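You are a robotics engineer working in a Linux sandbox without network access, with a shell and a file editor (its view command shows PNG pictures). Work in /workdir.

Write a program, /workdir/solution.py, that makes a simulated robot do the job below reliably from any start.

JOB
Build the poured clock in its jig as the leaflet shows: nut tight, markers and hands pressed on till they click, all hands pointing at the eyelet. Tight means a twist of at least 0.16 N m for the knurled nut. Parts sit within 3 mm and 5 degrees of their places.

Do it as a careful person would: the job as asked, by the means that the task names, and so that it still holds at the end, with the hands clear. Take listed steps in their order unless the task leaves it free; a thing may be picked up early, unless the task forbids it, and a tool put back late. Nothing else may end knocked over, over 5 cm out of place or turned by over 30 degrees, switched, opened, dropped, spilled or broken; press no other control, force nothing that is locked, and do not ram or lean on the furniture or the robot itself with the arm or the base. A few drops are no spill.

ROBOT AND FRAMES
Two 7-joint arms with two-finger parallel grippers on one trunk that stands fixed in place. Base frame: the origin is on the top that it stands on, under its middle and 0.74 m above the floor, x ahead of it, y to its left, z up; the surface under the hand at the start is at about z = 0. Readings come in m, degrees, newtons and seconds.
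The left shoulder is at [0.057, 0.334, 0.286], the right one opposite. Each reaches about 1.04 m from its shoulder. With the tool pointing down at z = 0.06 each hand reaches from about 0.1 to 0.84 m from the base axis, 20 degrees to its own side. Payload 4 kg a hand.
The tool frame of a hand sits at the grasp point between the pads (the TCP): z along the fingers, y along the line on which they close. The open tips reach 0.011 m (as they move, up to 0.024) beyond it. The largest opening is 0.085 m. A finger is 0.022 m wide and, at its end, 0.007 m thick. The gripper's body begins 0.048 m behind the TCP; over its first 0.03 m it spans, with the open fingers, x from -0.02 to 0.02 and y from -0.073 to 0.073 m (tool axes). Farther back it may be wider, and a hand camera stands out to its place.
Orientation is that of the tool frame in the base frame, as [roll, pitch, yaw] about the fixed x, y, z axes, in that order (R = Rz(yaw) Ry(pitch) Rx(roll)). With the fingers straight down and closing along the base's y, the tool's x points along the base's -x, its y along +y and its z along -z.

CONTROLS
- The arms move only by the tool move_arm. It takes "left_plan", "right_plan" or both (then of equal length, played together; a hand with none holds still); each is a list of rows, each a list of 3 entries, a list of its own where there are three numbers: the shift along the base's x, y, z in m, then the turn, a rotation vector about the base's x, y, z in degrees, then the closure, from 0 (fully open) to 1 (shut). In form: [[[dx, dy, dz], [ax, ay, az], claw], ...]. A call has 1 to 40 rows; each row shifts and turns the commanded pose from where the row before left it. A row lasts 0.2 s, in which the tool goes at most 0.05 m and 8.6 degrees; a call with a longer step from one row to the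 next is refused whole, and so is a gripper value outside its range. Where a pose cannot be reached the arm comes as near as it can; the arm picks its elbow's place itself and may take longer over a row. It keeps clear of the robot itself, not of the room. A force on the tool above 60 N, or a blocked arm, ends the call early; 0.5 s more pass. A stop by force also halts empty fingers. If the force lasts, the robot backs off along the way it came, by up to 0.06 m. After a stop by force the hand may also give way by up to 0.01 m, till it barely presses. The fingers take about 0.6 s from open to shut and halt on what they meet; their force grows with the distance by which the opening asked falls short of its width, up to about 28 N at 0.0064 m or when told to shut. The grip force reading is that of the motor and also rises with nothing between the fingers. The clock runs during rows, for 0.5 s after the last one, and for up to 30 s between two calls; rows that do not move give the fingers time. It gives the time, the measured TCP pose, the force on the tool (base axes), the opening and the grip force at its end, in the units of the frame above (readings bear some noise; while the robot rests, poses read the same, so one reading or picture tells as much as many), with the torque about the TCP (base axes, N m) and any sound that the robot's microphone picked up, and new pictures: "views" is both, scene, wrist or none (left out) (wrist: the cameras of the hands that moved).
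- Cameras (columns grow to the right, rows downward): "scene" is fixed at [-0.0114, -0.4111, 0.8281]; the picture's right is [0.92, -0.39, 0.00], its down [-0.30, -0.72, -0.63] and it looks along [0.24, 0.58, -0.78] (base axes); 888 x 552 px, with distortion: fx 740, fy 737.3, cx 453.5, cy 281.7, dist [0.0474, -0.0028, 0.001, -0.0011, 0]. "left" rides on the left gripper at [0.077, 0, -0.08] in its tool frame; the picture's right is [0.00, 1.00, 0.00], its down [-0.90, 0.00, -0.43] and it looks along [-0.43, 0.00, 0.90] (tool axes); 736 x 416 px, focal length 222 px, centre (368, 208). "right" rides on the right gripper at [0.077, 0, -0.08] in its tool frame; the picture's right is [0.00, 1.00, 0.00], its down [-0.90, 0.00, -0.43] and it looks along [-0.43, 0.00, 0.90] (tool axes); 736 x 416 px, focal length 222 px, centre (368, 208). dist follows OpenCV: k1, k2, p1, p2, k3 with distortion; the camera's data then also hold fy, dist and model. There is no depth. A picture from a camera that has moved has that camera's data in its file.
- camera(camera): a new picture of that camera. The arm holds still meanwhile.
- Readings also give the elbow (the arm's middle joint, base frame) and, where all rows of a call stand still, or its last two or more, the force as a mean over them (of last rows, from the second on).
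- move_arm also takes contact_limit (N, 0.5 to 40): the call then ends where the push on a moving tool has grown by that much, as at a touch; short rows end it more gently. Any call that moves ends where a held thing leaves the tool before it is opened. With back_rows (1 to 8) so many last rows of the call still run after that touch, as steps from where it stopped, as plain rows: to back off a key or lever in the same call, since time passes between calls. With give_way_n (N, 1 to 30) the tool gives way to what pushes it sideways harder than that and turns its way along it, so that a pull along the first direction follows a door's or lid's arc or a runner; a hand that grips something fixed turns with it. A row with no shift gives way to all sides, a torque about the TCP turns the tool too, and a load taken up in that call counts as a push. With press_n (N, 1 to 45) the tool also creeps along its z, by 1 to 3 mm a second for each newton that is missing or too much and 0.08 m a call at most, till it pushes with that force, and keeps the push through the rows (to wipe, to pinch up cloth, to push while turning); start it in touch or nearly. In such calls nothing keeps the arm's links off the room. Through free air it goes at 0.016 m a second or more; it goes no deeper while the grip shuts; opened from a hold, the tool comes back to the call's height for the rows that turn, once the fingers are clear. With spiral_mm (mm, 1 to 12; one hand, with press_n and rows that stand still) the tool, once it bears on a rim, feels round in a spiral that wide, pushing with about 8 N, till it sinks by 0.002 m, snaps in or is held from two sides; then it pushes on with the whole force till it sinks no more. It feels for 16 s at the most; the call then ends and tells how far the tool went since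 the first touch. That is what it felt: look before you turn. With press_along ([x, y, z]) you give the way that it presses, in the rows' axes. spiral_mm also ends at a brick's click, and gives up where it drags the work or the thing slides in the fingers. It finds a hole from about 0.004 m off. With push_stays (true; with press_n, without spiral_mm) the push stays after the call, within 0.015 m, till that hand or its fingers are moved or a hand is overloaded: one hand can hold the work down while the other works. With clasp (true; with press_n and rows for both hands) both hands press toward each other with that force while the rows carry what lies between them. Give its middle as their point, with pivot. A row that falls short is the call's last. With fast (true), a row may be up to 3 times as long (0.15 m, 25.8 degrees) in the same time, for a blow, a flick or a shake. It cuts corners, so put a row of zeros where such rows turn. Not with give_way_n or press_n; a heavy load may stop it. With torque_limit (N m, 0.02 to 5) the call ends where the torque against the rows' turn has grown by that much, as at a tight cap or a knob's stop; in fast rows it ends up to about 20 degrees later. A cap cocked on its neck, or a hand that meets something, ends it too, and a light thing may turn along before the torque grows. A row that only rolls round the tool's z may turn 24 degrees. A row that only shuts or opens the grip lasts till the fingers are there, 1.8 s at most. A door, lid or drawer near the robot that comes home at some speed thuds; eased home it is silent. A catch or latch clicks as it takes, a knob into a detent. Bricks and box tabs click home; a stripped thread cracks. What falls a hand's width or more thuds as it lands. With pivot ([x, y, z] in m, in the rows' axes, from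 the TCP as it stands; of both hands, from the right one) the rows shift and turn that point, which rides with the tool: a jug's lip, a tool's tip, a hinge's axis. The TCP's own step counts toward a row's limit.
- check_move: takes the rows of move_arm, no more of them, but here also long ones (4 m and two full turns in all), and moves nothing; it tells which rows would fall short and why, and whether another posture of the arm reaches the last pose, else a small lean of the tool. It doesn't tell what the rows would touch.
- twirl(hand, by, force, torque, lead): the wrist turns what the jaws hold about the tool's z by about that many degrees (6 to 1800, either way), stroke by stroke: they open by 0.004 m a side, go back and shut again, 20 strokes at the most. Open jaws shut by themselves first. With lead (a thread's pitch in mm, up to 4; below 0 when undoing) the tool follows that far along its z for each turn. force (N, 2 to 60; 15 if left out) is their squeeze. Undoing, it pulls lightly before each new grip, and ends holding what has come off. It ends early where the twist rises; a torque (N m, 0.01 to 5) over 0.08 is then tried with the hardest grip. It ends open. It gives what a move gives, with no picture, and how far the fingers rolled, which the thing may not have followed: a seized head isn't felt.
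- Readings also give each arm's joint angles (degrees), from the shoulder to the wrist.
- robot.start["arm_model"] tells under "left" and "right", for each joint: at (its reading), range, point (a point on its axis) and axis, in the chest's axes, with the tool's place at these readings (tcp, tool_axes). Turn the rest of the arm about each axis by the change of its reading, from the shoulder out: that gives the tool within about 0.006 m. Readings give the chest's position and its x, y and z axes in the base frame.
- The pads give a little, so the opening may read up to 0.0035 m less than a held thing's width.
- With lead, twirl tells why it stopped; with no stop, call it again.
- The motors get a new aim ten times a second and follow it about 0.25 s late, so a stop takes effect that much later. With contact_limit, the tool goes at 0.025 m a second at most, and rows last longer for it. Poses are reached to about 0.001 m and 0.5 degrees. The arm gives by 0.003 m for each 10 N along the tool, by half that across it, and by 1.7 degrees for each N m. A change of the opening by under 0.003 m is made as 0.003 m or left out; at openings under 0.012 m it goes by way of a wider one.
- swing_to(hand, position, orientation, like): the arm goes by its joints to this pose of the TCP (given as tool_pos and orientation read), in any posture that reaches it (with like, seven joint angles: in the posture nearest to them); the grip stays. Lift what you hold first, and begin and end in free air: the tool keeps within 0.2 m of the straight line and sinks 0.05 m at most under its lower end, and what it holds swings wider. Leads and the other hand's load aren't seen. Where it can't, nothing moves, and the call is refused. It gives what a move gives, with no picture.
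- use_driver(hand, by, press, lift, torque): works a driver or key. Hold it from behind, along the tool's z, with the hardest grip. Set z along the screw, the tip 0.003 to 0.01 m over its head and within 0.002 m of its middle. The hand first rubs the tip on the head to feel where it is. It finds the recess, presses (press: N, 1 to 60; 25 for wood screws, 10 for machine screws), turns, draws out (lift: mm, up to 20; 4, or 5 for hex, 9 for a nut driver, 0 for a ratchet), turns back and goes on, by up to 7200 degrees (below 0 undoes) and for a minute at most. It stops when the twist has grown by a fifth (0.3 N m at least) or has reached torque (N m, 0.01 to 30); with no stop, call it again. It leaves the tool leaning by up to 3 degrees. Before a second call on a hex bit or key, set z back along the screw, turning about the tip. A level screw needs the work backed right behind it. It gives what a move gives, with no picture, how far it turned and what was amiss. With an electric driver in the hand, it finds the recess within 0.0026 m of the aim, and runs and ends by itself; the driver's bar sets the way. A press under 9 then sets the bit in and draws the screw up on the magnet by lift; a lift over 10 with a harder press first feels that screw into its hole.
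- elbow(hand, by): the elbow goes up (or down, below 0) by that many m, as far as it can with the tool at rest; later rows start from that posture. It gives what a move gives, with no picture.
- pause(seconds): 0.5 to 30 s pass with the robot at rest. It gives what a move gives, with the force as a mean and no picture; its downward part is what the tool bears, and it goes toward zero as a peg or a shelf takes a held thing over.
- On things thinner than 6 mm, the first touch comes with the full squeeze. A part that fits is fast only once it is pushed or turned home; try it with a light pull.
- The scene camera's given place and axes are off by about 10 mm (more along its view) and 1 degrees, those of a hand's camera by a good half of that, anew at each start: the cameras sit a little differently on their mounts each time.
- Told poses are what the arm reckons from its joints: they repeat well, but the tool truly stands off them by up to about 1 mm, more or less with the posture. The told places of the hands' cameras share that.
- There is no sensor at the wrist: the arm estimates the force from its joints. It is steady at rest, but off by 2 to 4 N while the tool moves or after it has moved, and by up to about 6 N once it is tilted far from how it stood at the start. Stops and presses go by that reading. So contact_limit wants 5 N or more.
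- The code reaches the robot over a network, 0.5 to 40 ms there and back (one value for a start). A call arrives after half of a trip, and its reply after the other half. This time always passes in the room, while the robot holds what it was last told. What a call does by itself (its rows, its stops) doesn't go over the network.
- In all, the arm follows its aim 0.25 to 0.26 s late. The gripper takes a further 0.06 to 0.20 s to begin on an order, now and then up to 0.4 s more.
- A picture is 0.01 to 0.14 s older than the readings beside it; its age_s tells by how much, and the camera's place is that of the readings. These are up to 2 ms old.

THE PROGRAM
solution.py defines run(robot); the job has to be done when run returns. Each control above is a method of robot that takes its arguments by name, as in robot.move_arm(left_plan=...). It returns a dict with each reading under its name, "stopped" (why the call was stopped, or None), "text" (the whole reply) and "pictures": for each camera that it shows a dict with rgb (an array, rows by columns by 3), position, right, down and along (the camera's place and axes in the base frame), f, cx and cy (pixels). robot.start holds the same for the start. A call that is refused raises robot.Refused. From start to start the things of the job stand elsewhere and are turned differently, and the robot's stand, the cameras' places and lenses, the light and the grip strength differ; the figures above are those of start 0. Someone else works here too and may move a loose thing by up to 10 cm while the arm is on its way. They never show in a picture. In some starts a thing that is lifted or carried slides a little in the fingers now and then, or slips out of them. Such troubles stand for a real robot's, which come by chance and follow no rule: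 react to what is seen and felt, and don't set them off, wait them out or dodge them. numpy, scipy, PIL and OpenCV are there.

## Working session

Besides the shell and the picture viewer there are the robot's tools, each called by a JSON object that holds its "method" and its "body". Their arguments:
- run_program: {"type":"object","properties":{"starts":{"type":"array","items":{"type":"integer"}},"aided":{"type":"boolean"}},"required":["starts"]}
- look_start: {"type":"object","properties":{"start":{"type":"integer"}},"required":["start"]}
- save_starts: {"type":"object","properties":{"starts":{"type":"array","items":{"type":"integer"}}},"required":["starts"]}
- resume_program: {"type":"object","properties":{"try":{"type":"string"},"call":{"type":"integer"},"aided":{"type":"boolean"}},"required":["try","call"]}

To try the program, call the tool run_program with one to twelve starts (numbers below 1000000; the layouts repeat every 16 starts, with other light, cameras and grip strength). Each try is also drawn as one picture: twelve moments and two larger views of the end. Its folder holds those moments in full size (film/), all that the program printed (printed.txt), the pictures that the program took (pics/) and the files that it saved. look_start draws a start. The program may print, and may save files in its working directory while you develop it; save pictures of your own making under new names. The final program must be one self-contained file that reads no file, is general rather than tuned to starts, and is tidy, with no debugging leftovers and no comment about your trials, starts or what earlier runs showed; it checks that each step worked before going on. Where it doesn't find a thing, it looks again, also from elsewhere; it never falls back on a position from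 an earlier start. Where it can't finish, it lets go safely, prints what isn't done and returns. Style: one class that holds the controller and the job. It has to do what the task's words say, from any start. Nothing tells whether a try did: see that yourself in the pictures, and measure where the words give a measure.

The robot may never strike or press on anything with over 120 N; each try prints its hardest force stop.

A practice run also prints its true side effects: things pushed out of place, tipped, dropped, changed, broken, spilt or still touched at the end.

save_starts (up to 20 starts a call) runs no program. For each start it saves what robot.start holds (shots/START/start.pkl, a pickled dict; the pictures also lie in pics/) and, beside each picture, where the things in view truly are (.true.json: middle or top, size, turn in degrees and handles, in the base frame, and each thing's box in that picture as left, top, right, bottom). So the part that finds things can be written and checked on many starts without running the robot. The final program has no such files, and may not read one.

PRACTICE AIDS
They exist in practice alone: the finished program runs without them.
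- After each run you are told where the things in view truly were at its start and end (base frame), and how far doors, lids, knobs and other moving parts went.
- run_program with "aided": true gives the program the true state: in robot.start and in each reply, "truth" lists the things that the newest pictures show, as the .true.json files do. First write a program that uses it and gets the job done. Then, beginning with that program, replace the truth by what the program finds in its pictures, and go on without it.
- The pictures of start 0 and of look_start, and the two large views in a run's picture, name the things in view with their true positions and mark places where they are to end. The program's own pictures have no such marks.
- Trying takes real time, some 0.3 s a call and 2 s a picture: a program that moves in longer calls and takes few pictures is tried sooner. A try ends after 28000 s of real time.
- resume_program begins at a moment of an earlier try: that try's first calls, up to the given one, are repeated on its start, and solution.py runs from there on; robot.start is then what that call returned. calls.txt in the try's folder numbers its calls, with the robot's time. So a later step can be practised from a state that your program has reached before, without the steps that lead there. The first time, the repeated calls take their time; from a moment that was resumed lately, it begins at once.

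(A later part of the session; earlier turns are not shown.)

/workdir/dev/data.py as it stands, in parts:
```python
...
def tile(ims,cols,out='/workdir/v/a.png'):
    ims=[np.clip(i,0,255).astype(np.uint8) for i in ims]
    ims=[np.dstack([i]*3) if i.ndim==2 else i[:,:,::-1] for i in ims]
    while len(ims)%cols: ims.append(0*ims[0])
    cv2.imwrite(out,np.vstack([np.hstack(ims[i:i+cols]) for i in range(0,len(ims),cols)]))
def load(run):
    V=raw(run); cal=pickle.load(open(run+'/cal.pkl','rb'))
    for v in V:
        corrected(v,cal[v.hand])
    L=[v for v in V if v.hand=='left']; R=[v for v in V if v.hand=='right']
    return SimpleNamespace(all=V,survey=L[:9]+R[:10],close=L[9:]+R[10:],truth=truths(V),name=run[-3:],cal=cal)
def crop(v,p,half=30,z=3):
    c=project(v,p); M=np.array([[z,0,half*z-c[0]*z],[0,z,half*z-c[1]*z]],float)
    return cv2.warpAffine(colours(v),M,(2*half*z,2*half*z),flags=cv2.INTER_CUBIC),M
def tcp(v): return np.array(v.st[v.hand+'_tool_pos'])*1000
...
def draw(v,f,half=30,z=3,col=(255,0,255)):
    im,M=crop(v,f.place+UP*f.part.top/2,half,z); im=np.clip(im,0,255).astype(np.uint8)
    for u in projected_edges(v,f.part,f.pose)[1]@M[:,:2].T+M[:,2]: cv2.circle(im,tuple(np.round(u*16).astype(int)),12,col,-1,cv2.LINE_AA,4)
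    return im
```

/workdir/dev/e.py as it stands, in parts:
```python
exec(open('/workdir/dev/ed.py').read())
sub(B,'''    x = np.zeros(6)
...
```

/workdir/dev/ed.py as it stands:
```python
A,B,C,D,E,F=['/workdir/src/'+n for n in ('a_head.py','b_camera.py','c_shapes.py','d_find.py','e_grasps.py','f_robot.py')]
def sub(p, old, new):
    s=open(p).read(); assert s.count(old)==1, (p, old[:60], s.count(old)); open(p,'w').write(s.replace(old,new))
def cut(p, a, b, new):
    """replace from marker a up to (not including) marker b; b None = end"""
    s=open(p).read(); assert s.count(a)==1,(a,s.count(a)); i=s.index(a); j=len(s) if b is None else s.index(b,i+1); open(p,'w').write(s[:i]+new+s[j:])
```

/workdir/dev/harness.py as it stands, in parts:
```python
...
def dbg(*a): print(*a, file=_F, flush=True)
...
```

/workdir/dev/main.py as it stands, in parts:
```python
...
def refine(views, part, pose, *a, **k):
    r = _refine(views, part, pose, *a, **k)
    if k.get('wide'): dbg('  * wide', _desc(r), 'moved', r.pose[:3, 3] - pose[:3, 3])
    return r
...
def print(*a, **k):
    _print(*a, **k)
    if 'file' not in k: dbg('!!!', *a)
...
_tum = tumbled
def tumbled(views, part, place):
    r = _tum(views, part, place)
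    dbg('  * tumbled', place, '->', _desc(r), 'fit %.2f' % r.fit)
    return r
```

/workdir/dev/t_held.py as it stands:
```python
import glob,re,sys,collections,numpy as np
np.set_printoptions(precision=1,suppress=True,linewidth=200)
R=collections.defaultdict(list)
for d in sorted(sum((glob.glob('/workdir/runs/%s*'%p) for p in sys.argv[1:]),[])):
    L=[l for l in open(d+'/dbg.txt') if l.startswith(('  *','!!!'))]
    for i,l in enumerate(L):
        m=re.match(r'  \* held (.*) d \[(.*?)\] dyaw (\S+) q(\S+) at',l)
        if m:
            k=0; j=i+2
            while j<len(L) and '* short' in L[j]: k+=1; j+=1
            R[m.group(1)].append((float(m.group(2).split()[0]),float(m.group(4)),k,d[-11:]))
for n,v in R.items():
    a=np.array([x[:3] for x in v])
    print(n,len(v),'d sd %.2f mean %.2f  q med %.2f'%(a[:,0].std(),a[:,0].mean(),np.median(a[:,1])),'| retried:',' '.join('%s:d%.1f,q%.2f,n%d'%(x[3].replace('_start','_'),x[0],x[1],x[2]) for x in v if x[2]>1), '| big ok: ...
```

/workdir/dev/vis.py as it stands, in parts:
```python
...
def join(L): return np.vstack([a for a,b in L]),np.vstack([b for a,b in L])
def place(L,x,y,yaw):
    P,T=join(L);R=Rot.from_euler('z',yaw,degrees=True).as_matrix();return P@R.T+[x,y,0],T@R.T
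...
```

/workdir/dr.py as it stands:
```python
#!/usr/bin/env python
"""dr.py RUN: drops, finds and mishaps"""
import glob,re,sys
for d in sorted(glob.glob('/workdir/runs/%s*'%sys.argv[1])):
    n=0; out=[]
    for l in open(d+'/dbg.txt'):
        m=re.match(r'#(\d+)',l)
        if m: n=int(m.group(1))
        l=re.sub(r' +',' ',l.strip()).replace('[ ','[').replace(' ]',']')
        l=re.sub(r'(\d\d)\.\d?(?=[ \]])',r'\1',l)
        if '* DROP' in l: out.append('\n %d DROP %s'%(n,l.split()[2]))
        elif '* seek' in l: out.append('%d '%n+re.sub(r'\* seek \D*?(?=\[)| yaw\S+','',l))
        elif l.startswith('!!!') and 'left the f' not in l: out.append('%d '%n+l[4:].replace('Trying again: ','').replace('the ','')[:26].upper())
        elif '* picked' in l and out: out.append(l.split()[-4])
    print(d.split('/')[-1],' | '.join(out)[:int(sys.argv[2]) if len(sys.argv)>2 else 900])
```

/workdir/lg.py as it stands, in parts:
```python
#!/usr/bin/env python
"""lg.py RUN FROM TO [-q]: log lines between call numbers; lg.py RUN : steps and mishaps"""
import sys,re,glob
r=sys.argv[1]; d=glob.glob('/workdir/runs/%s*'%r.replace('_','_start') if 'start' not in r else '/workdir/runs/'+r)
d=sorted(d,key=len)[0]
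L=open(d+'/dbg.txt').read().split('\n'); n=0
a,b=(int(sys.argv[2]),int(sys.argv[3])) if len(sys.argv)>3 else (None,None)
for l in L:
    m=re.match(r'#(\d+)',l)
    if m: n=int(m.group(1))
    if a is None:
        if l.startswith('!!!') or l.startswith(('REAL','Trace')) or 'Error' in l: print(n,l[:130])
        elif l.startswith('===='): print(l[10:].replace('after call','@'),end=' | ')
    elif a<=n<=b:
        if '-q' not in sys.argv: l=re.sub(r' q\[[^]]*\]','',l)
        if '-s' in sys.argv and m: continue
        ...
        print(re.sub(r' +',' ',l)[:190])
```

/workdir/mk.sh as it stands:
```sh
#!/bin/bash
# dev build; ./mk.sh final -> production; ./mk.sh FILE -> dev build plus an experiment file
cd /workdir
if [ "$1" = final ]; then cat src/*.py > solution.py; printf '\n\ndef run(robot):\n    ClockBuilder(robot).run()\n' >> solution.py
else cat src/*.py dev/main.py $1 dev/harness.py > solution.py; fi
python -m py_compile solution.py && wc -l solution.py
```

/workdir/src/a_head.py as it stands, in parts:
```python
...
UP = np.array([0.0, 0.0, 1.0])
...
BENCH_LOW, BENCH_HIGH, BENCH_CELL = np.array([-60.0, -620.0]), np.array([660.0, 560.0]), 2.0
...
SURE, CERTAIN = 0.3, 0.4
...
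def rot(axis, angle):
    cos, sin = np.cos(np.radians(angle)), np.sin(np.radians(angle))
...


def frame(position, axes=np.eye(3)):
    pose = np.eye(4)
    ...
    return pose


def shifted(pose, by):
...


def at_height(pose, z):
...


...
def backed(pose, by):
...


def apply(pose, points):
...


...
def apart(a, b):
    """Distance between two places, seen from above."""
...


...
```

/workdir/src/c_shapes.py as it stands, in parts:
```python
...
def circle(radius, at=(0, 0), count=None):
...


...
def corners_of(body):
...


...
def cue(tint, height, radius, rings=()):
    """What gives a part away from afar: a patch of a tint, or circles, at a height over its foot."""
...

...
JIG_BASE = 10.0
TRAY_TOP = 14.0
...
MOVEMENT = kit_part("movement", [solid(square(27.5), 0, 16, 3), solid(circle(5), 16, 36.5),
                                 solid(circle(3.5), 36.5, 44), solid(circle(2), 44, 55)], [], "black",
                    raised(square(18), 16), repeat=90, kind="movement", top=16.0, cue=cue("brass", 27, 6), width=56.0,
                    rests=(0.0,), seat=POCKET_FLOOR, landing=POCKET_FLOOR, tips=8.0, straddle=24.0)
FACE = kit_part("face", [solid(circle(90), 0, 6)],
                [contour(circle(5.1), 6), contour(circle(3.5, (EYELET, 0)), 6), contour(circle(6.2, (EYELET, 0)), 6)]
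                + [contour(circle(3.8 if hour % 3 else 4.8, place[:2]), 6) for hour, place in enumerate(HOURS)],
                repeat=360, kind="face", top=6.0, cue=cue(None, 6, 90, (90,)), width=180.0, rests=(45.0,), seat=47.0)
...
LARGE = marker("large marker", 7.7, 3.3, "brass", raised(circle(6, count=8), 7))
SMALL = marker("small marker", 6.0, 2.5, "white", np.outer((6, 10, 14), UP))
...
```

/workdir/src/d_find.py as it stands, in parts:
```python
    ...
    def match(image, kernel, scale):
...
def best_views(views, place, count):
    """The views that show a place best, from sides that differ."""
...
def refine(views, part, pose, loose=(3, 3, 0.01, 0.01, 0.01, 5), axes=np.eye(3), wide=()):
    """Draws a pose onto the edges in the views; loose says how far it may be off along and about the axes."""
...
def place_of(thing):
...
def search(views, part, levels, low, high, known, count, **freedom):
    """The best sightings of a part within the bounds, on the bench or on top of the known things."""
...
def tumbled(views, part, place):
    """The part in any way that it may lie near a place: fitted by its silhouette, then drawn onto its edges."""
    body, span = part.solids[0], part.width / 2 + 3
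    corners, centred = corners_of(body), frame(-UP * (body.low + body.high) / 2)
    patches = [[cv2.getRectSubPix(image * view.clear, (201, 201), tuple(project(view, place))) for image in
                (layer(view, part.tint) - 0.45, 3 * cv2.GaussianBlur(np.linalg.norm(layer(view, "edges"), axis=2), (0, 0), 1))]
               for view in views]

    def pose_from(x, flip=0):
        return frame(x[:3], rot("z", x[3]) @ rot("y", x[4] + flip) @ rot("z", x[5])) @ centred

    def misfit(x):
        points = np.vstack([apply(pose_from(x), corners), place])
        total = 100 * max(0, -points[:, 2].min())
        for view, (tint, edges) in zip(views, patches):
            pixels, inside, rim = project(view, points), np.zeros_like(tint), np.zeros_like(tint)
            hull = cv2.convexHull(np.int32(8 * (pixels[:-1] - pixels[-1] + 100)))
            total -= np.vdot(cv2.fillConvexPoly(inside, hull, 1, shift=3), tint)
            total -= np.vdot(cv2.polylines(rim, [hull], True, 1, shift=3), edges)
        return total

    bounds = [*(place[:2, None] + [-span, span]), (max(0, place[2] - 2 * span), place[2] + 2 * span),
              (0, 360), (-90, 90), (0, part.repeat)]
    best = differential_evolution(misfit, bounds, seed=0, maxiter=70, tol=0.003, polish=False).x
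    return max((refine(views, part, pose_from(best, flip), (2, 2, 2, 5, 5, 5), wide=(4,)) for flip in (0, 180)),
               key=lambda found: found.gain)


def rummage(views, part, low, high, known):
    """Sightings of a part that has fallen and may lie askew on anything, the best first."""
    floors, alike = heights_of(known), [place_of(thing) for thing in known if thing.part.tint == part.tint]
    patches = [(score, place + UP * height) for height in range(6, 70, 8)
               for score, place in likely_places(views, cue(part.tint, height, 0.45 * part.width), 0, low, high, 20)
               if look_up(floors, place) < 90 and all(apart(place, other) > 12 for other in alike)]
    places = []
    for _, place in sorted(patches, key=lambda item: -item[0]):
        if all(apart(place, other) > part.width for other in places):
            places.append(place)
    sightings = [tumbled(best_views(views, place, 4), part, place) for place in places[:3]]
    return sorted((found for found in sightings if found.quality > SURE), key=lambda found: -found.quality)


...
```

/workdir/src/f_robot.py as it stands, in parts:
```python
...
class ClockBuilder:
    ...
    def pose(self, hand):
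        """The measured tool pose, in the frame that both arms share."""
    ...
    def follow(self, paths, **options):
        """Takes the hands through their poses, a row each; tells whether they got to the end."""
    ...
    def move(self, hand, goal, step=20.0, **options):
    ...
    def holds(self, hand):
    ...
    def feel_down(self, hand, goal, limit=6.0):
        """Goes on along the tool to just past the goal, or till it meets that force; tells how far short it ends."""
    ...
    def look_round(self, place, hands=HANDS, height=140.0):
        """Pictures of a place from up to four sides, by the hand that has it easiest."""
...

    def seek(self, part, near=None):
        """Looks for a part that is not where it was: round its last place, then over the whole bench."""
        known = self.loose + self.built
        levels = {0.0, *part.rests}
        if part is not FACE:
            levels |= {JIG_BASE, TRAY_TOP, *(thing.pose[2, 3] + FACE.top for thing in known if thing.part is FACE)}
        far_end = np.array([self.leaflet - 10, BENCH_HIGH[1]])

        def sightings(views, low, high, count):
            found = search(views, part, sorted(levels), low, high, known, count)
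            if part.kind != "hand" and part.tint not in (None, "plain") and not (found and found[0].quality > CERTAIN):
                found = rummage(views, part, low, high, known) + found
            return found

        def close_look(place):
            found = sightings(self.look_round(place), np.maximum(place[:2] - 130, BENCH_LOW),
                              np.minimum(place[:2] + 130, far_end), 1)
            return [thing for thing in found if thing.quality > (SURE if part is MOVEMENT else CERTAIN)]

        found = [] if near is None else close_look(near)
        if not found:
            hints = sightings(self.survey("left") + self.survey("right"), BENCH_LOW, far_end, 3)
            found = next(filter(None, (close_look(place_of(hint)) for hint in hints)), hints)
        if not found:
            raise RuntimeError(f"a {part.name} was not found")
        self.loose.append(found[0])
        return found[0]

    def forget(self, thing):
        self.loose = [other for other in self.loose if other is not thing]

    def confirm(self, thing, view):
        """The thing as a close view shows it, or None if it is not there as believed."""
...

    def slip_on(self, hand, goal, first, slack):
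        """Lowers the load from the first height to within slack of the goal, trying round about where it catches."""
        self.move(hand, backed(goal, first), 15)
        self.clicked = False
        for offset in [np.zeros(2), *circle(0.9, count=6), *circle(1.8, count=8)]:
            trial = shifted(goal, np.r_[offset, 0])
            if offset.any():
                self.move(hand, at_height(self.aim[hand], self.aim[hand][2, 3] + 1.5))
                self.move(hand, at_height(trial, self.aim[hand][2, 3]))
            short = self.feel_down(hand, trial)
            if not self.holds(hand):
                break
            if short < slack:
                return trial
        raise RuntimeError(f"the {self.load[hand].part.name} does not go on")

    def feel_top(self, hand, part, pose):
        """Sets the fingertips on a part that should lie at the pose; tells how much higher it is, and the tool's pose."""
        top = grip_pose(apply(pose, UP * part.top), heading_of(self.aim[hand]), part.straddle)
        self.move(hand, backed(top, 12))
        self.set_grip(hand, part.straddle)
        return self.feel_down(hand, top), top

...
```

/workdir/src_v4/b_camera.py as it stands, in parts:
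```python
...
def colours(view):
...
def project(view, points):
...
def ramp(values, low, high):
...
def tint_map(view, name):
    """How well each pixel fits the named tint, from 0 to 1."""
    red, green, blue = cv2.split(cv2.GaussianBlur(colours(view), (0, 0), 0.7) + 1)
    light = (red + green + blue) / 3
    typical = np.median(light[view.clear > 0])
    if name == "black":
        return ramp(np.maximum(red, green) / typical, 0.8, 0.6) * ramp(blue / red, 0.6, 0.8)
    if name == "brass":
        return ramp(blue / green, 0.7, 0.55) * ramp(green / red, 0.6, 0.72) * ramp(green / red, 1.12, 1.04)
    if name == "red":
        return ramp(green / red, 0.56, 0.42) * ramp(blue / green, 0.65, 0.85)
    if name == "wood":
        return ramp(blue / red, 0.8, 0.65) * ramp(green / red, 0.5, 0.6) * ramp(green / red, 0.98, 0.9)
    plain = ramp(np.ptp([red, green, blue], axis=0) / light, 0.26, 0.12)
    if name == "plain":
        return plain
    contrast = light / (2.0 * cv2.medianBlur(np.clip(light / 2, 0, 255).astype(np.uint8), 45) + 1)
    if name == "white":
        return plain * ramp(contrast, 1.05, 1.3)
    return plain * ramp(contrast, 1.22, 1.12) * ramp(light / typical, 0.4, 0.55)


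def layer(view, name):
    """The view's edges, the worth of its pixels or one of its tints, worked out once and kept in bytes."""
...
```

```bash
cd /workdir && cat > dev/t_slip.py <<'E'
import glob,re,sys,numpy as np
np.set_printoptions(precision=1,suppress=True,linewidth=200)
for a in sys.argv[1:]:
    r,name=a.split(':'); d=glob.glob('/workdir/runs/'+r.replace('_','_start'))[0]
    L=open(d+'/dbg.txt').read().split('\n')
    for i,l in enumerate(L):
        if l.startswith('  * held '+name):
            print(r,re.sub(' +',' ',l)[2:],re.sub(' +',' ',L[i+1])[3:]); j=i+2; out=[];p0=None
            while L[j].startswith('#') or '* short' in L[j]:
                m=re.match(r'#\d+ t\d+ move_ \w \[(.*?)\] \[.*?\] w\S+ F\[(.*?)\]',L[j])
                if m:
                    p=np.array(m.group(1).split(),float); f=np.array(m.group(2).split(),float)
                    if p0 is None: p0=p
                    if 'limit' in L[j]: out.append('%.1f,%.1f'%tuple(p[:2]-p0[:2]))
                elif 'short' in L[j]: out[-1]+=':'+L[j].split()[2]
                j+=1
            print('   ',' '.join(out))
E
python dev/t_slip.py 031_48:minute 031_46:minute 031_44:minute 031_42:second 031_51:hour 031_44:hour 031_48:hour 031_45:second 029_36:move 029_35:rubber 031_46:rubber 031_48:nut
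```

```text
031_48  held minute hand d [ 1.6 -0. 0. ] dyaw -0.3 q0.57 at [317.6 101. 97.4]  lineup shift [-1.6 -0.4] meas-aim [ 0.1 0.2 -0.3]
    0.4,0.3:8.0 0.3,0.1:7.8 0.8,0.1:7.8 0.3,0.5:7.9 -0.1,0.1:8.1 -0.7,-0.5:8.0 -0.5,-0.2:7.9 0.9,0.3:7.8 1.3,0.5:8.0 0.4,0.2:8.3 0.3,0.8:8.8 -1.0,-0.3:7.9 -0.7,-0.8:8.0 -0.8,-1.7:8.0 0.9,-1.0:2.4
031_46  held minute hand d [-0.1 0. -0. ] dyaw -0.4 q0.65 at [265.1 -48.8 97.1]  lineup shift [0.3 0.3] meas-aim [-0.5 0.5 -0.5]
    0.5,0.3:7.1 0.7,0.6:7.3 0.6,1.0:7.2 0.2,0.9:7.3 -0.9,0.8:7.2 -0.7,0.9:7.1 0.8,-0.6:7.3 1.1,0.1:7.3 0.6,0.7:7.1 0.3,1.1:7.3 -0.9,0.9:7.4 -1.6,1.0:7.2 -1.4,-0.6:1.5
031_44  held minute hand d [-0.4 0. 0. ] dyaw -0.2 q0.71 at [315.8 -48.5 98.1]  lineup shift [-0.3 -0.5] meas-aim [-0.1 0.3 0.1]
    -0.5,0.4:6.5 0.3,0.1:6.6 -0.6,0.5:6.3 -0.1,0.5:6.7 -1.4,0.5:6.5 -1.0,-0.9:6.8 -0.2,0.0:6.8 0.6,0.0:6.8 0.3,1.1:6.9 -0.6,2.2:6.8 -0.8,1.0:1.1
031_42  held second hand d [ 1. 0. -0.] dyaw -0.3 q0.57 at [315.5 -50.3 99. ]  lineup shift [-1.4 0. ] meas-aim [-0.2 -0.2 0.1]
    0.0,-0.3:5.8 0.6,-0.9:5.8 0.5,0.4:5.7 -0.8,0.2:5.7 -1.1,0.0:5.6 -0.4,-1.5:5.7 0.1,-1.7:5.8 2.0,-0.2:5.6 0.6,0.3:5.9 0.3,1.9:5.6 -1.9,0.7:5.7 -2.0,-0.2:5.5 -1.5,-1.8:5.7 0.2,-2.8:5.7 1.2,-1.4:5.7
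031_42  held second hand d [-1.4 0. 0. ] dyaw 2.2 q0.30 at [313.2 -49.7 98.4]  lineup shift [1.5 0.2] meas-aim [-0.1 0.2 -0.3]
    0.0,-0.1:5.8 -0.1,0.1:5.6 0.1,0.7:5.6 -1.1,1.1:2.4
031_51  held hour hand d [ 1.4 -0. -0. ] dyaw 1.6 q0.33 at [317.4 -49.5 97.3] TRUE [389. -51. 55.] tilt0 yaw-163.0 lineup shift [-1.5 0.1] meas-aim [ 0.1 0. -0.4]
    0.3,-0.9:7.4 0.9,-0.4:7.2 0.6,-0.2:7.1 -0.2,-0.1:7.4 -0.5,-0.3:7.2 -0.6,-0.8:7.2 -0.5,-0.8:7.3 1.4,-0.8:7.0 1.8,0.1:7.3 0.3,0.1:7.3 0.3,0.1:7.2 -0.9,-0.5:7.2 -0.7,-1.1:7.2 -0.8,-2.1:7.1 -0.1,-2.7:7.2
031_51  held hour hand d [-0.2 -0. -0. ] dyaw -0.2 q0.26 at [315.6 -50.2 97.7] TRUE [378. -87. 55.] tilt0 yaw-124.0 lineup shift [-0.4 0.3] meas-aim [-0.1 -0.3 -0.1]
    0.3,0.0:5.4 1.1,-0.4:5.4 0.9,0.7:5.4 0.2,0.5:5.4 -0.4,0.8:5.2 0.0,-0.7:-0.3
031_44  held hour hand d [ 0. -0. 0.] dyaw 0.3 q0.56 at [315.5 -49. 97.6] TRUE [352. 14. 55.] tilt0 yaw-90.0 lineup shift [ 0.1 -0.2] meas-aim [-0.1 -0.1 -0.2]
    0.2,-0.3:5.8 1.0,-0.8:5.8 0.7,-0.3:5.8 0.1,0.2:5.7 -0.9,-0.1:5.4 -0.5,-0.4:0.0
031_48  held hour hand d [ 0.4 -0. -0. ] dyaw 0.4 q0.43 at [316.1 100.7 98.2] TRUE [389. 100. 55.] tilt0 yaw153.0 lineup shift [-0.1 -0.6] meas-aim [-0.2 0.1 0.2]
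    -0.2,-0.8:5.4 0.3,0.1:6.1 0.9,-0.4:6.1 -0.4,0.3:6.0 -1.8,-0.1:6.0 -0.4,-1.5:0.8
031_45  held second hand d [ 0.5 0. -0. ] dyaw 0.4 q0.50 at [315.4 -0.1 99.4]  lineup shift [-1.4 0.1] meas-aim [-0.1 -0.3 0.3]
    0.5,0.2:4.8 1.8,-0.3:5.1 0.9,0.7:1.7
029_36  held movement d [ 1.8 -0. 0. ] dyaw -0.2 q0.31 at [316.7 51.3 76.9] TRUE [315. 52. 92.] tilt1 yaw0.0 lineup shift [-1.6 -0.7] meas-aim [-0.3 0.3 -0.7]
    0.3,-0.1:4.4 0.4,0.1:4.7 0.6,0.4:5.0 0.3,0.3:4.7 0.3,-0.2:4.9 0.4,-0.9:4.8 0.4,-0.8:4.8 1.5,-0.2:4.6 0.7,0.3:4.6 0.5,0.6:5.1 0.2,0.4:4.5 0.4,-0.2:4.7 0.4,-1.1:4.2 0.2,-1.1:4.7 0.1,-1.3:4.5
029_36  held movement d [ 0. 0. -0.] dyaw -0.3 q0.31 at [315.6 51. 77.8] TRUE [315. 51. 97.] tilt0 yaw0.0 lineup shift [-0.3 -0.1] meas-aim [ 0.1 0.2 -0.1]
    0.4,-0.1:0.4
029_35  held rubber washer d [ 0.7 -0. 0. ] dyaw 0.0 q0.46 at [314.5 -49.2 96.8] TRUE [316. -50. 97.] tilt0 yaw-58.0 lineup shift [0.4 0.2] meas-aim [-0. 0.3 0.2]
    0.7,-0.3:20.6 1.1,0.5:20.6 1.2,0.6:20.5 -0.2,1.5:20.6 -1.4,-0.2:2.3
031_46  held rubber washer d [ 0.7 -0. 0. ] dyaw 0.0 q0.40 at [265.2 -49.6 96. ] TRUE [ 433. -200. 18.] tilt0 yaw-91.0 lineup shift [-0.2 0.1] meas-aim [-0.5 0.2 -0.3]
    0.4,-0.5:20.4 0.6,0.1:20.4 0.3,0.9:20.3 -0.6,0.8:20.3 -0.4,-0.3:2.9
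031_48  held nut d [ 0.1 -0. -0. ] dyaw -0.0 q0.48 at [316.4 101. 98.9]  lineup shift [-0.6 -0. ] meas-aim [ 0.2 0.3 -0.1]
    -1.1,0.1:9.7 1.0,0.0:9.7 -0.2,-0.1:9.7 -1.3,0.1:9.6 -1.2,0.1:9.7 -1.8,0.2:9.9 -0.1,-1.7:5.9
```

```bash
cd /workdir && grep -n "spiral" dev/*.py src_v*/*.py | cut -c1-220 | head -8; grep -h "spiral" runs/*/dbg.txt | sed 's/ q\[[^]]*\]//; s/  */ /g' | cut -c1-330 | head -6
```

```text
dev/e7.py:20:            b.call('move_arm',right_plan=[[[0,0,0],[0,0,0],1]]*3,press_n=18,spiral_mm=3);b.rep(R,'spiral');b.sync(R)
41 spiral r [377.3 137.5 79.9] e [-3.19 0.1 -8.27] w 0.0126 F [-0.8, -1.8, 1.4] T [0.18, -0.19, 0.08] ['the right tool went since the first touch: [-0.004, -0.001, -0.0055]', 'heard: snap', 'stopped in row 3 (right hand): it sank and bears again, or is held from two sides; the commanded pose is now the measured one']
#286 t408 move_ l [388.4 100.1 80.7] [-180 0 -154] w15.5 F[ 2.4 -2.6 11. ] {'press_n': 20, 'spiral_mm': 2} ['the left tool went since the first touch: [-0.0007, 0.0, -0.0001]']
#331 t483 move_ r [316.8 25.8 81. ] [180 0 161] w15.5 F[-5.6 -1. 8. ] {'press_n': 20, 'spiral_mm': 2} ['the right tool went since the first touch: [0.0003, -0.0002, 0.0001]']
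#352 t521 move_ r [317.1 25.7 80.9] [180 0 142] w15.5 F[-5. 2.5 9.9] {'press_n': 20, 'spiral_mm': 2} ['the right tool went since the first touch: [0.0002, -0.0001, 0.0]']
#373 t560 move_ r [316.8 25.5 81.5] [180 0 141] w15.5 F[-1.5 1.1 9.3] {'press_n': 20, 'spiral_mm': 2} ['the right tool went since the first touch: [0.0001, -0.0004, 0.0]']
#394 t598 move_ r [316.9 25.1 82.4] [179 0 141] w15.5 F[0.8 4. 7.7] {'press_n': 20, 'spiral_mm': 2} ['the right tool went since the first touch: [0.0, -0.0004, 0.0001]']
```

```bash
cd /workdir && cat > dev/t_tum.py <<'E'
exec(open('/workdir/dev/data.py').read())
ims=[]
for run,a,b,p in (('035_start39',144,162,[312,315,16]),('035_start46',122,140,[461,18,16]),('035_start46',192,208,[461,18,16])):
    d=load('/workdir/runs/'+run); p=np.array(p,float)
    V=[v for v in d.all if a<=v.n<=b][:4]; print([v.n for v in V])
    t=time.time(); f=tumbled(best_views(V,p,4),MOVEMENT,p+[0,0,10])
    print('%.1fs'%(time.time()-t),apply(f.pose,UP*8),round(np.degrees(np.arccos(f.pose[2,2]))),round(f.fit,2),round(f.quality,2),round(f.gain),len(f.views))
    f.place=apply(f.pose,UP*8)-UP*8
    for v in (V*4)[:4]:
        ims.append(draw(v,f,50,2)); _,M=crop(v,f.place+UP*8,50,2); ims.append(cv2.warpAffine(layer(v,'black')*255,M,(200,200)))
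    del d
tile(ims,8)
E
python dev/t_tum.py; ./lg.py 035_39 143 162 -s; ./lg.py 035_46 121 140 -s
```

```text
[150, 153, 156, 159]
4.6s [330.03 312.96  35.28] 133 0.16 0.16 -68 3
[128, 131, 134, 137]
3.1s [467.11  27.9   11.64] 172 0.17 0.17 -60 4
[193, 196, 199, 202]
4.0s [473.61  26.75   8.75] 177 0.16 0.16 -59 3
 * over left [437.4 310.2 131. ] h-180 lean37 cost0.0
 * DROP high movement [420. 310. 110.]
!!! Trying again: the movement left the fingers.
 * over left [437.4 310.4 140. ] h57 lean0 cost0.5
 * over left [437.4 310.4 140. ] h-223 lean0 cost0.1
 * over left [437.4 310.4 140. ] h-143 lean0 cost0.1
 * over left [437.4 310.4 140. ] h-63 lean0 cost0.5
 * wide movement [324.1 312.5 27.9] ax[0.7 0.2 0.7] yaw-79.0 q0.13 moved [-0.1 -0. 0.1]
 * wide movement [335.1 315.7 38.5] ax[-0.7 -0.2 -0.7] yaw-77.8 q0.20 moved [-0.4 1.3 -0.5]
 * tumbled [329.9 321.4 6. ] -> movement [335.1 315.7 38.5] ax[-0.7 -0.2 -0.7] yaw-77.8 q0.20 fit 0.20
 * wide movement [337.6 244.2 21.6] ax[-0.6 -0.1 0.8] yaw73.4 q0.10 moved [-0.4 -0.7 0.8]
 * wide movement [328.7 243.6 34.5] ax[ 0.5 0. -0.8] yaw119.5 q0.08 moved [-0.4 -0.4 0.4]
 * tumbled [323.9 213.4 6. ] -> movement [328.7 243.6 34.5] ax[ 0.5 0. -0.8] yaw119.5 q0.08 fit 0.08
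 * over left [338.6 -10.7 97.3] h-240 lean0 cost0.0
 * DROP jig movement [338.8 -11. 70. ]
!!! Trying again: the movement left the fingers.
 * over left [338.3 -10. 140. ] h9 lean0 cost0.5
 * over left [338.3 -10. 140. ] h89 lean0 cost0.1
 * over left [338.3 -10. 140. ] h-191 lean0 cost0.2
 * over left [338.3 -10. 140. ] h-111 lean0 cost0.5
 * wide movement [468.1 27.8 3.4] ax[-0.1 0.1 1. ] yaw-175.6 q0.14 moved [ 0.6 -0.1 0.6]
 * wide movement [467.8 28.6 19.5] ax[ 0. -0.1 -1. ] yaw-134.9 q0.11 moved [ 0.8 -0.4 0.8]
 * tumbled [449.8 34. 14. ] -> movement [467.8 28.6 19.5] ax[ 0. -0.1 -1. ] yaw-134.9 q0.11 fit 0.11
 * wide movement [270.5 95.1 25.4] ax[-0.7 0.6 0.4] yaw-35.2 q0.23 moved [ 0.7 -0.5 -0.5]
 * wide movement [257.2 103.5 31.6] ax[ 0.7 -0.6 -0.4] yaw136.5 q0.04 moved [-0.6 -1.1 -0.1]
 * tumbled [253.3 98.5 14. ] -> movement [270.5 95.1 25.4] ax[-0.7 0.6 0.4] yaw-35.2 q0.23 fit 0.26
 * wide movement [440.7 -5.2 44.3] ax[ 0.5 -0.6 0.6] yaw28.5 q0.07 moved [ 0.4 -0.1 0.6]
 * wide movement [449.5 -15. 53.1] ax[-0.5 0.6 -0.6] yaw53.0 q0.12 moved [ 0.4 -0. 0.5]
 * tumbled [413.8 -41. 6. ] -> movement [449.5 -15. 53.1] ax[-0.5 0.6 -0.6] yaw53.0 q0.12 fit 0.12
```

View /workdir/v/a.png

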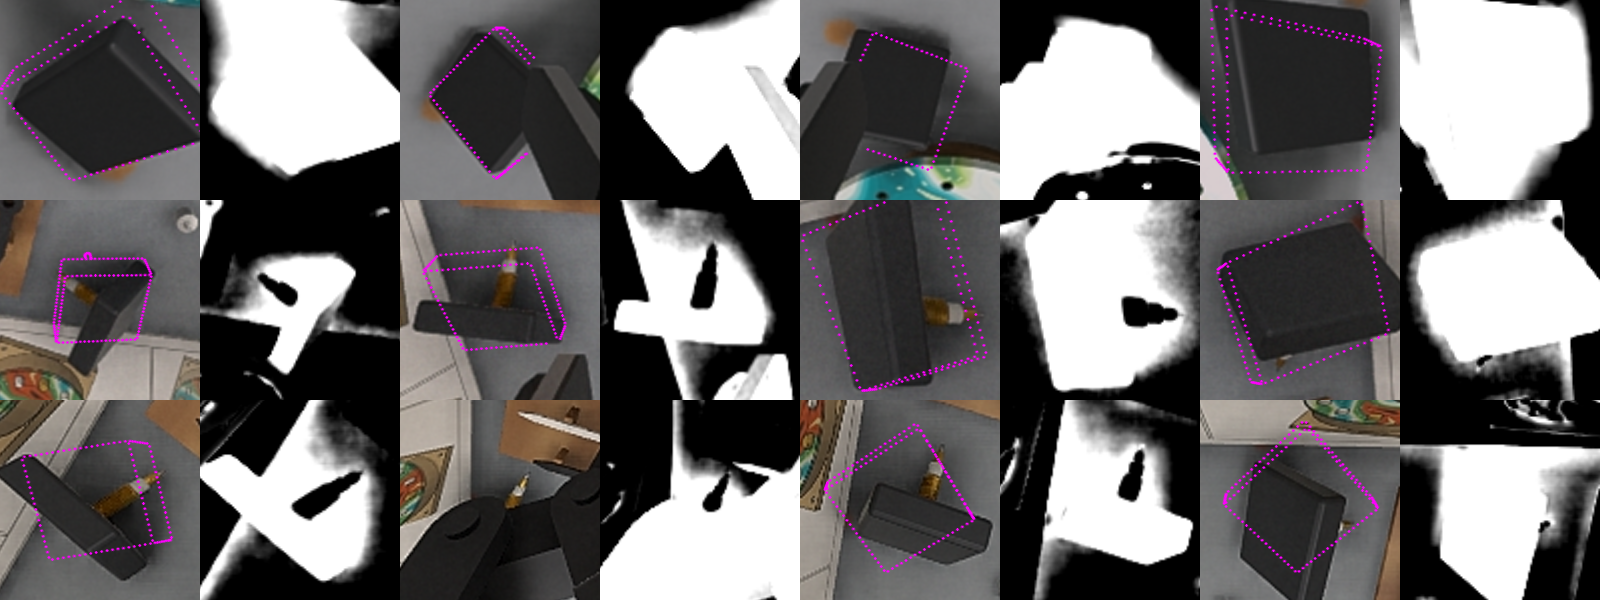

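```bash
cd /workdir && cat > dev/mkdrops.py <<'E'
exec(open('/workdir/dev/data.py').read())
import re
out=[]
for run in sorted(glob.glob('/workdir/runs/%s*'%sys.argv[1])):
    n=0; ends=[]; cams=[]
    for l in open(run+'/dbg.txt'):
        m=re.match(r'#(\d+)',l)
        if m: n=int(m.group(1))
        if '* tumbled' in l and (not ends or ends[-1]!=n): ends.append(n)
    if not ends: continue
    d=load(run); seen=set()
    for e in ends:
        V=[v for v in d.all if e-14<v.n<=e][-4:]
        if len(V)<3 or np.ptp([tcp(v) for v in V],axis=0)[:2].max()>110: continue
        T=[t for v in V for t in v.truth or [] if sys.argv[2] in t['name']]
        if not T: continue
        c=np.array(T[0]['centre'])*1000; mid=np.mean([tcp(v) for v in V],0)
        if apart(c,mid)>170 or (tuple(c),tuple((mid/30).round())) in seen: continue
        seen.add((tuple(c),tuple((mid/30).round())))
        out.append((run[-11:],e,V,c,T[0]['tilt'],mid)); print(run[-11:],e,c,T[0]['tilt'],'%.0f'%apart(c,mid),end='; ')
pickle.dump(out,open('/workdir/dev/drops_%s.pkl'%sys.argv[2],'wb'))
E
python dev/mkdrops.py 035 movement; ls -la dev/drops_movement.pkl
```

```text
035_start36 133 [291.  64.  62.] 0 4; 035_start36 160 [207. 259.  16.] 125 47; 035_start36 213 [249.  46.  74.] 0 0; 035_start37 133 [ 278. -108.   74.] 0 2; 035_start37 158 [326. 165.  16.] 125 64; 035_start37 186 [490. 110.  16.] 125 60; 035_start38 120 [ 314. -176.   62.] 0 27; 035_start38 145 [449. 173.  16.] 125 91; 035_start39 134 [293.  -6.  62.] 0 28; 035_start39 159 [312. 315.  16.] 125 126; 035_start40 120 [289. -63.  74.] 0 3; 035_start41 121 [ 350. -143.   16.] 125 63; 035_start41 182 [484. 412.  16.] 125 100; 035_start43 133 [417. -15.  37.] 21 44; 035_start43 171 [343.  86.  16.] 125 37; 035_start43 224 [316.   3.  56.]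 31 11; 035_start44 133 [315. -26.  62.] 0 1; 035_start44 183 [336. -67.  62.] 0 6; 035_start45 121 [289.  -2.  62.] 0 32; 035_start45 146 [495. 175.  16.] 125 78; 035_start45 210 [316. -52.  56.] 31 8; 035_start46 137 [461.  18.  16.] 125 126; 035_start46 208 [461.  18.  16.] 125 13; 035_start46 223 [461.  18.  16.] 125 13; 035_start46 659 [325.  45.  22.] 110 84; -rw-r--r-- 1 agent agent 122895368 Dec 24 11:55 dev/drops_movement.pkl
```

```bash
cd /workdir && cat > dev/t_tum2.py <<'E'
exec(open('/workdir/dev/data.py').read())
C=pickle.load(open('/workdir/dev/drops_movement.pkl','rb'))
def light(view):
    return cv2.GaussianBlur(colours(view)[...,:2].max(2),(0,0),0.7)
def tum(views, part, place, mode, bias, ew, blur=1):
    body, span = part.solids[0], part.width / 2 + 3
    corners, centred = corners_of(body), frame(-UP * (body.low + body.high) / 2)
    def tint(view):
        if mode=='black': return layer(view,'black')
        L=light(view); ty=np.median(L[view.clear>0])
        if mode=='strict': return layer(view,'black')*ramp(L/ty,0.62,0.4)
        if mode=='strict2': return layer(view,'black')*ramp(L/ty,0.75,0.3)
        if mode=='rel':
            p=cv2.getRectSubPix(np.where(view.clear>0,L,255).astype(np.float32),(41,41),tuple(project(view,place))); d=np.percentile(p,25)
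            return layer(view,'black')*ramp(L/d,1.7,1.2)
    patches = [[cv2.getRectSubPix((image * view.clear).astype(np.float32), (201, 201), tuple(project(view, place))) for image in
                (tint(view) - bias, ew * cv2.GaussianBlur(np.linalg.norm(layer(view, "edges"), axis=2), (0, 0), blur))] for view in views]
    def pose_from(x, flip=0):
        return frame(x[:3], rot("z", x[3]) @ rot("y", x[4] + flip) @ rot("z", x[5])) @ centred
    def misfit(x):
        points = np.vstack([apply(pose_from(x), corners), place])
        total = 100 * max(0, -points[:, 2].min())
        for view, (tint, edges) in zip(views, patches):
            pixels, inside, rim = project(view, points), np.zeros_like(tint), np.zeros_like(tint)
            hull = cv2.convexHull(np.int32(8 * (pixels[:-1] - pixels[-1] + 100)))
            total -= np.vdot(cv2.fillConvexPoly(inside, hull, 1, shift=3), tint)
            total -= np.vdot(cv2.polylines(rim, [hull], True, 1, shift=3), edges)
        return total
    bounds = [*(place[:2, None] + [-span, span]), (max(0, place[2] - 2 * span), place[2] + 2 * span), (0, 360), (-90, 90), (0, part.repeat)]
    best = differential_evolution(misfit, bounds, seed=0, maxiter=70, tol=0.003, polish=False).x
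    return max((refine(views, part, pose_from(best, flip), (2, 2, 2, 5, 5, 5), wide=(4,)) for flip in (0, 180)), key=lambda found: found.gain)
sel=[c for c in C if c[4]>0 and (c[0][-2:] in ('39','46','41','43') or c[1]==146)]+[C[0],C[2]]
print([(c[0][-2:],c[1]) for c in sel])
for args in eval(sys.argv[1]):
    t=time.time(); out=[]
    for name,e,V,c,tilt,mid in sel:
        p=np.r_[c[:2],18.]+[6,-6,0]
        f=tum(best_views(V,p,4),MOVEMENT,p,*args); out.append('%.2f%s'%(f.fit,'' if abs(np.degrees(np.arccos(min(1,f.pose[2,2])))-tilt)<5 else 'X'))
    print(args,' '.join(out),'%.0fs'%(time.time()-t),flush=True)
E
export OMP_NUM_THREADS=1 OPENBLAS_NUM_THREADS=1; python dev/t_tum2.py "[('black',0.45,3),('black',0.85,3),('strict',0.45,3),('strict',0.45,8),('strict2',0.5,5)]" > /tmp/a.txt & python dev/t_tum2.py "[('rel',0.45,3),('rel',0.7,5),('black',0.9,8),('strict',0.7,5),('strict2',0.65,5)]" > /tmp/b.txt; wait; cat /tmp/a.txt /tmp/b.txt
```

```text
[('39', 159), ('41', 121), ('41', 182), ('43', 133), ('43', 171), ('43', 224), ('45', 146), ('46', 137), ('46', 208), ('46', 223), ('46', 659), ('36', 133), ('36', 213)]
('black', 0.45, 3) 0.09X 0.43X 0.58 0.60 0.71 0.60 0.53 0.15X 0.23X 0.31X 0.58 0.56 0.54 46s
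('black', 0.85, 3) 0.28X 0.54 0.58 0.60 0.59 0.60 0.53 0.48 0.27X 0.31X 0.58 0.24X 0.25X 46s
('strict', 0.45, 3) 0.52 0.54 0.58 0.60 0.71 0.60 0.53 0.48 0.64 0.67 0.57 0.56 0.54 44s
('strict', 0.45, 8) 0.52 0.54 0.58 0.59 0.59 0.60 0.53 0.48 0.64 0.66 0.58 0.56 0.54 42s
('strict2', 0.5, 5) 0.52 0.54 0.58 0.59 0.59 0.61 0.53 0.12X 0.23X 0.66 0.58 0.56 0.54 46s
[('39', 159), ('41', 121), ('41', 182), ('43', 133), ('43', 171), ('43', 224), ('45', 146), ('46', 137), ('46', 208), ('46', 223), ('46', 659), ('36', 133), ('36', 213)]
('rel', 0.45, 3) 0.54 0.54 0.58 0.60 0.42X 0.60 0.53 0.48 0.64 0.66 0.58 0.56 0.54 48s
('rel', 0.7, 5) 0.52 0.54 0.58 0.64 0.42X 0.60 0.24X 0.48 0.64 0.66 0.57 0.60 0.54 46s
('black', 0.9, 8) 0.23X 0.54 0.58 0.60 0.71 0.60 0.53 0.48 0.64 0.22X 0.58 0.56 0.54 51s
('strict', 0.7, 5) 0.54 0.54 0.58 0.59 0.42X 0.60 0.53 0.49 0.64 0.66 0.29X 0.35X 0.54 49s
('strict2', 0.65, 5) 0.52 0.54 0.58 0.59 0.59 0.60 0.53 0.48 0.22X 0.66 0.58 0.36X 0.17X 44s
```

```bash
cd /workdir && python - <<'E'
exec(open('dev/ed.py').read())
sub(B,'''    if name == "brass":''','''    if name == "pitch black":
        return ramp(np.maximum(red, green) / typical, 0.62, 0.4) * ramp(blue / red, 0.6, 0.8)
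    if name == "brass":''')
sub(D,'''def tumbled(views, part, place):''','''def tumbled(views, part, tint, place):''')
sub(D,'''(layer(view, part.tint) - 0.45, 3 *''','''(layer(view, tint) - 0.45, 3 *''')
sub(D,'''for view, (tint, edges) in zip(views, patches):
            pixels, inside, rim = project(view, points), np.zeros_like(tint), np.zeros_like(tint)''','''for view, (tinted, edges) in zip(views, patches):
            pixels, inside, rim = project(view, points), np.zeros_like(tinted), np.zeros_like(edges)''')
sub(D,'shift=3), tint)','shift=3), tinted)')
sub(D,'''    floors, alike =''','''    if part.kind == "hand" or part.tint in (None, "plain"):
        return []
    tint = "pitch black" if part.tint == "black" else part.tint
    floors, alike =''')
sub(D,'cue(part.tint, height, 0.45','cue(tint, height, 0.45')
sub(D,'tumbled(best_views(views, place, 4), part, place)','tumbled(best_views(views, place, 4), part, tint, place)')
sub('dev/main.py','''def tumbled(views, part, place):
    r = _tum(views, part, place)''','''def tumbled(views, part, tint, place):
    r = _tum(views, part, tint, place)''')
sub('dev/main.py',"    if k.get('wide'): dbg(","    if k.get('wide') and part is FACE: dbg(")
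cut(F,'        def sightings(views, low','        if not found:\n            raise RuntimeError(f"a {part.name} was not found','''        def close_look(place):
            views, bounds = self.look_round(place), (np.maximum(place[:2] - 130, BENCH_LOW), np.minimum(place[:2] + 130, far_end))
            return ([thing for thing in search(views, part, sorted(levels), *bounds, known, 1) if thing.quality > CERTAIN]
                    or [thing for thing in rummage(views, part, *bounds, known) if thing.quality > CERTAIN])

        found = [] if near is None else close_look(near)
        if not found:
            survey = self.survey("left") + self.survey("right")
            hints = search(survey, part, sorted(levels), BENCH_LOW, far_end, known, 3)
            for hint in sorted(hints + rummage(survey, part, BENCH_LOW, far_end, known), key=lambda hint: -hint.quality):
                found = found or close_look(place_of(hint))
            found = found or hints
''')
E
cat > dev/t_tum3.py <<'E'
exec(open('/workdir/dev/data.py').read())
C=pickle.load(open('/workdir/dev/drops_movement.pkl','rb'))
parts={(p.name,len(p.solids)):p for p in globals().values() if isinstance(p,SimpleNamespace) and hasattr(p,'solids')}
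k=int(sys.argv[1])
for name,e,V,c,tilt,mid in C[k::2]:
    S=pickle.load(open('/workdir/runs/%s/state2.pkl'%name,'rb')); known=S['loose']+S['built']
    for t in known: t.part=parts[t.part.name,len(t.part.solids)]; t.views=None
    known=[t for t in known if t.part is not MOVEMENT]
    lo,hi=np.maximum(mid[:2]-130,BENCH_LOW),np.minimum(mid[:2]+130,[S['leaflet']-10,560]); del S
    out=[]
    for part in (MOVEMENT,SMALL,LARGE):
        if part is MOVEMENT and tilt==0: continue
        t=time.time(); F=rummage(V,part,lo,hi,known)
        out.append('%s(%.0fs) '%(part.name[:2],time.time()-t)+' '.join('%.2f'%f.quality+(str(np.round(place_of(f)).astype(int)) if f.quality>.4 and part is not MOVEMENT else '') for f in F))
    print(name[-2:],e,tilt,' | '.join(out),flush=True)
    for v in V: v.maps={}
E
python dev/t_tum3.py 0 > /tmp/a.txt & python dev/t_tum3.py 1 > /tmp/b.txt; wait; cat /tmp/a.txt /tmp/b.txt
```

```text
36 133 0 sm(9s) 0.32 | la(9s) 0.32 0.32
36 213 0 sm(6s) 0.31 | la(9s) 
37 158 125 mo(7s) 0.56 | sm(10s) 0.31 | la(11s) 
38 120 0 sm(7s) 0.33 | la(7s) 
39 134 0 sm(9s)  | la(9s) 0.37
40 120 0 sm(7s) 0.40[426  -4  44] | la(8s) 0.34
41 182 125 mo(8s) 0.58 | sm(8s) 0.42[337 253  49] 0.31 0.30 | la(8s) 
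43 171 125 mo(12s) 0.60 | sm(7s) 0.44[296 174  49] 0.40 0.35 | la(8s) 
44 133 0 sm(8s) 0.43[183 -79  47] 0.34 0.31 | la(6s) 0.43[ 211 -158   58] 0.39 0.33
45 121 0 sm(9s)  | la(11s) 0.41[288  -3  60]
45 210 31 mo(7s) 0.52 | sm(6s) 0.44[446  56  36] 0.40[442  46  50] | la(8s) 0.38 0.31
46 208 125 mo(11s) 0.64 | sm(10s) 0.75[400  68   4] 0.45[427 -88  16] 0.36 | la(6s) 
46 659 110 mo(9s) 0.58 | sm(9s) 0.53[400  68   7] 0.40[241 207  47] | la(10s) 0.31
36 160 125 mo(7s) 0.49 | sm(10s) 0.30 | la(8s) 
37 133 0 sm(9s) 0.30 | la(9s) 0.30
37 186 125 mo(9s) 0.52 | sm(9s)  | la(7s) 
38 145 125 mo(7s) 0.51 | sm(6s) 0.39 | la(10s) 
39 159 125 mo(7s) 0.52 | sm(10s) 0.31 | la(9s) 
41 121 125 mo(5s) 0.54 | sm(4s) 0.49[437  17  42] 0.40 0.32 | la(7s) 
43 133 21 mo(11s) 0.60 0.38 | sm(8s) 0.42[468 -51  14] 0.36 0.34 | la(12s) 0.43[417 -14  32] 0.37
43 224 31 mo(12s) 0.60 | sm(8s) 0.53[441 -52  17] 0.45[218  57  50] | la(9s) 0.38
44 183 0 sm(7s) 0.49[ 442 -190   44] 0.37 0.32 | la(8s) 0.48[ 201 -187   45] 0.39
45 146 125 mo(12s) 0.53 | sm(8s) 0.31 | la(8s) 0.39
46 137 125 mo(9s) 0.49 | sm(8s) 0.69[400  69   5] | la(7s) 
46 223 125 mo(10s) 0.66 | sm(9s) 0.57[400  68   7] 0.46[399 -84  18] 0.43[429 -86  18] | la(6s) 0.31
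```

```bash
cd /workdir && python - <<'E'
exec(open('dev/ed.py').read())
cut(F,'    def seek(self','    def forget(self','''    def seek(self, part, near=None):
        """Looks for a part that is not where it was: round its last place, then over the whole bench."""
        known, seen = self.loose + self.built, []
        levels = {0.0, *part.rests}
        if part is not FACE:
            levels |= {JIG_BASE, TRAY_TOP, *(thing.pose[2, 3] + FACE.top for thing in known if thing.part is FACE)}
        far_end = np.array([self.leaflet - 10, BENCH_HIGH[1]])

        def trust(thing):
            return thing.quality - 0.06 * sum(apart(backed(pose, -24)[:3, 3], place_of(thing)) < 15 for pose in self.failed)

        def sightings(views, low, high, count):
            found = search(views, part, sorted(levels), low, high, known, count)
            if not any(trust(thing) > CERTAIN for thing in found):
                found += rummage(views, part, low, high, known)
            return sorted(found, key=trust, reverse=True)

        def close_look(place):
            seen.extend(sightings(self.look_round(place), np.maximum(place[:2] - 130, BENCH_LOW),
                                  np.minimum(place[:2] + 130, far_end), 2))
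            return any(trust(thing) > CERTAIN for thing in seen)

        if near is None or not close_look(near):
            hints = sightings(self.survey("left") + self.survey("right"), BENCH_LOW, far_end, 3)
            if not any(close_look(place_of(hint)) for hint in hints[:4]):
                seen += hints
        if not seen:
            raise RuntimeError(f"a {part.name} was not found")
        self.loose.append(max(seen, key=trust))
        return self.loose[-1]

''')
sub(D,'''    return sorted((found for found in sightings if found.quality > SURE), key=lambda found: -found.quality)
''','''    for found in sightings:
        found.quality *= 1.0 if part is MOVEMENT else 0.72  # a small shape that may turn freely fits many a speck
    return [found for found in sightings if found.quality > SURE]
''')
sub(D,'may lie askew on anything, the best first.','may lie askew on anything.')
cut(F,'    def slip_on(self','    def feel_top(self','''    def slip_on(self, hand, goal, first, slack):
        """Lowers the load from the first height to within slack of the goal. Where it catches, it slides in a spiral
        and then tries places round about. Returns the goal as it was found."""
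        self.move(hand, backed(goal, first), 15)
        self.clicked = False
        for number, offset in enumerate([(0, 0), (0, 0), *circle(1.0, count=6), *circle(2.0, count=8)]):
            trial = shifted(goal, np.r_[offset, 0])
            if number == 1:
                self.follow({hand: [self.aim[hand]] * 3}, press_n=8, spiral_mm=3)
                trial = at_height(self.aim[hand], goal[2, 3])
            elif number:
                self.move(hand, shifted(self.aim[hand], 3 * UP))
                self.move(hand, at_height(trial, self.aim[hand][2, 3]))
            short = self.feel_down(hand, trial)
            if not self.holds(hand):
                break
            if short < slack:
                return trial
        raise RuntimeError(f"the {self.load[hand].part.name} does not go on")

''')
E
./mk.sh; rm -f dev/last.txt
```

```text
1703 solution.py
```

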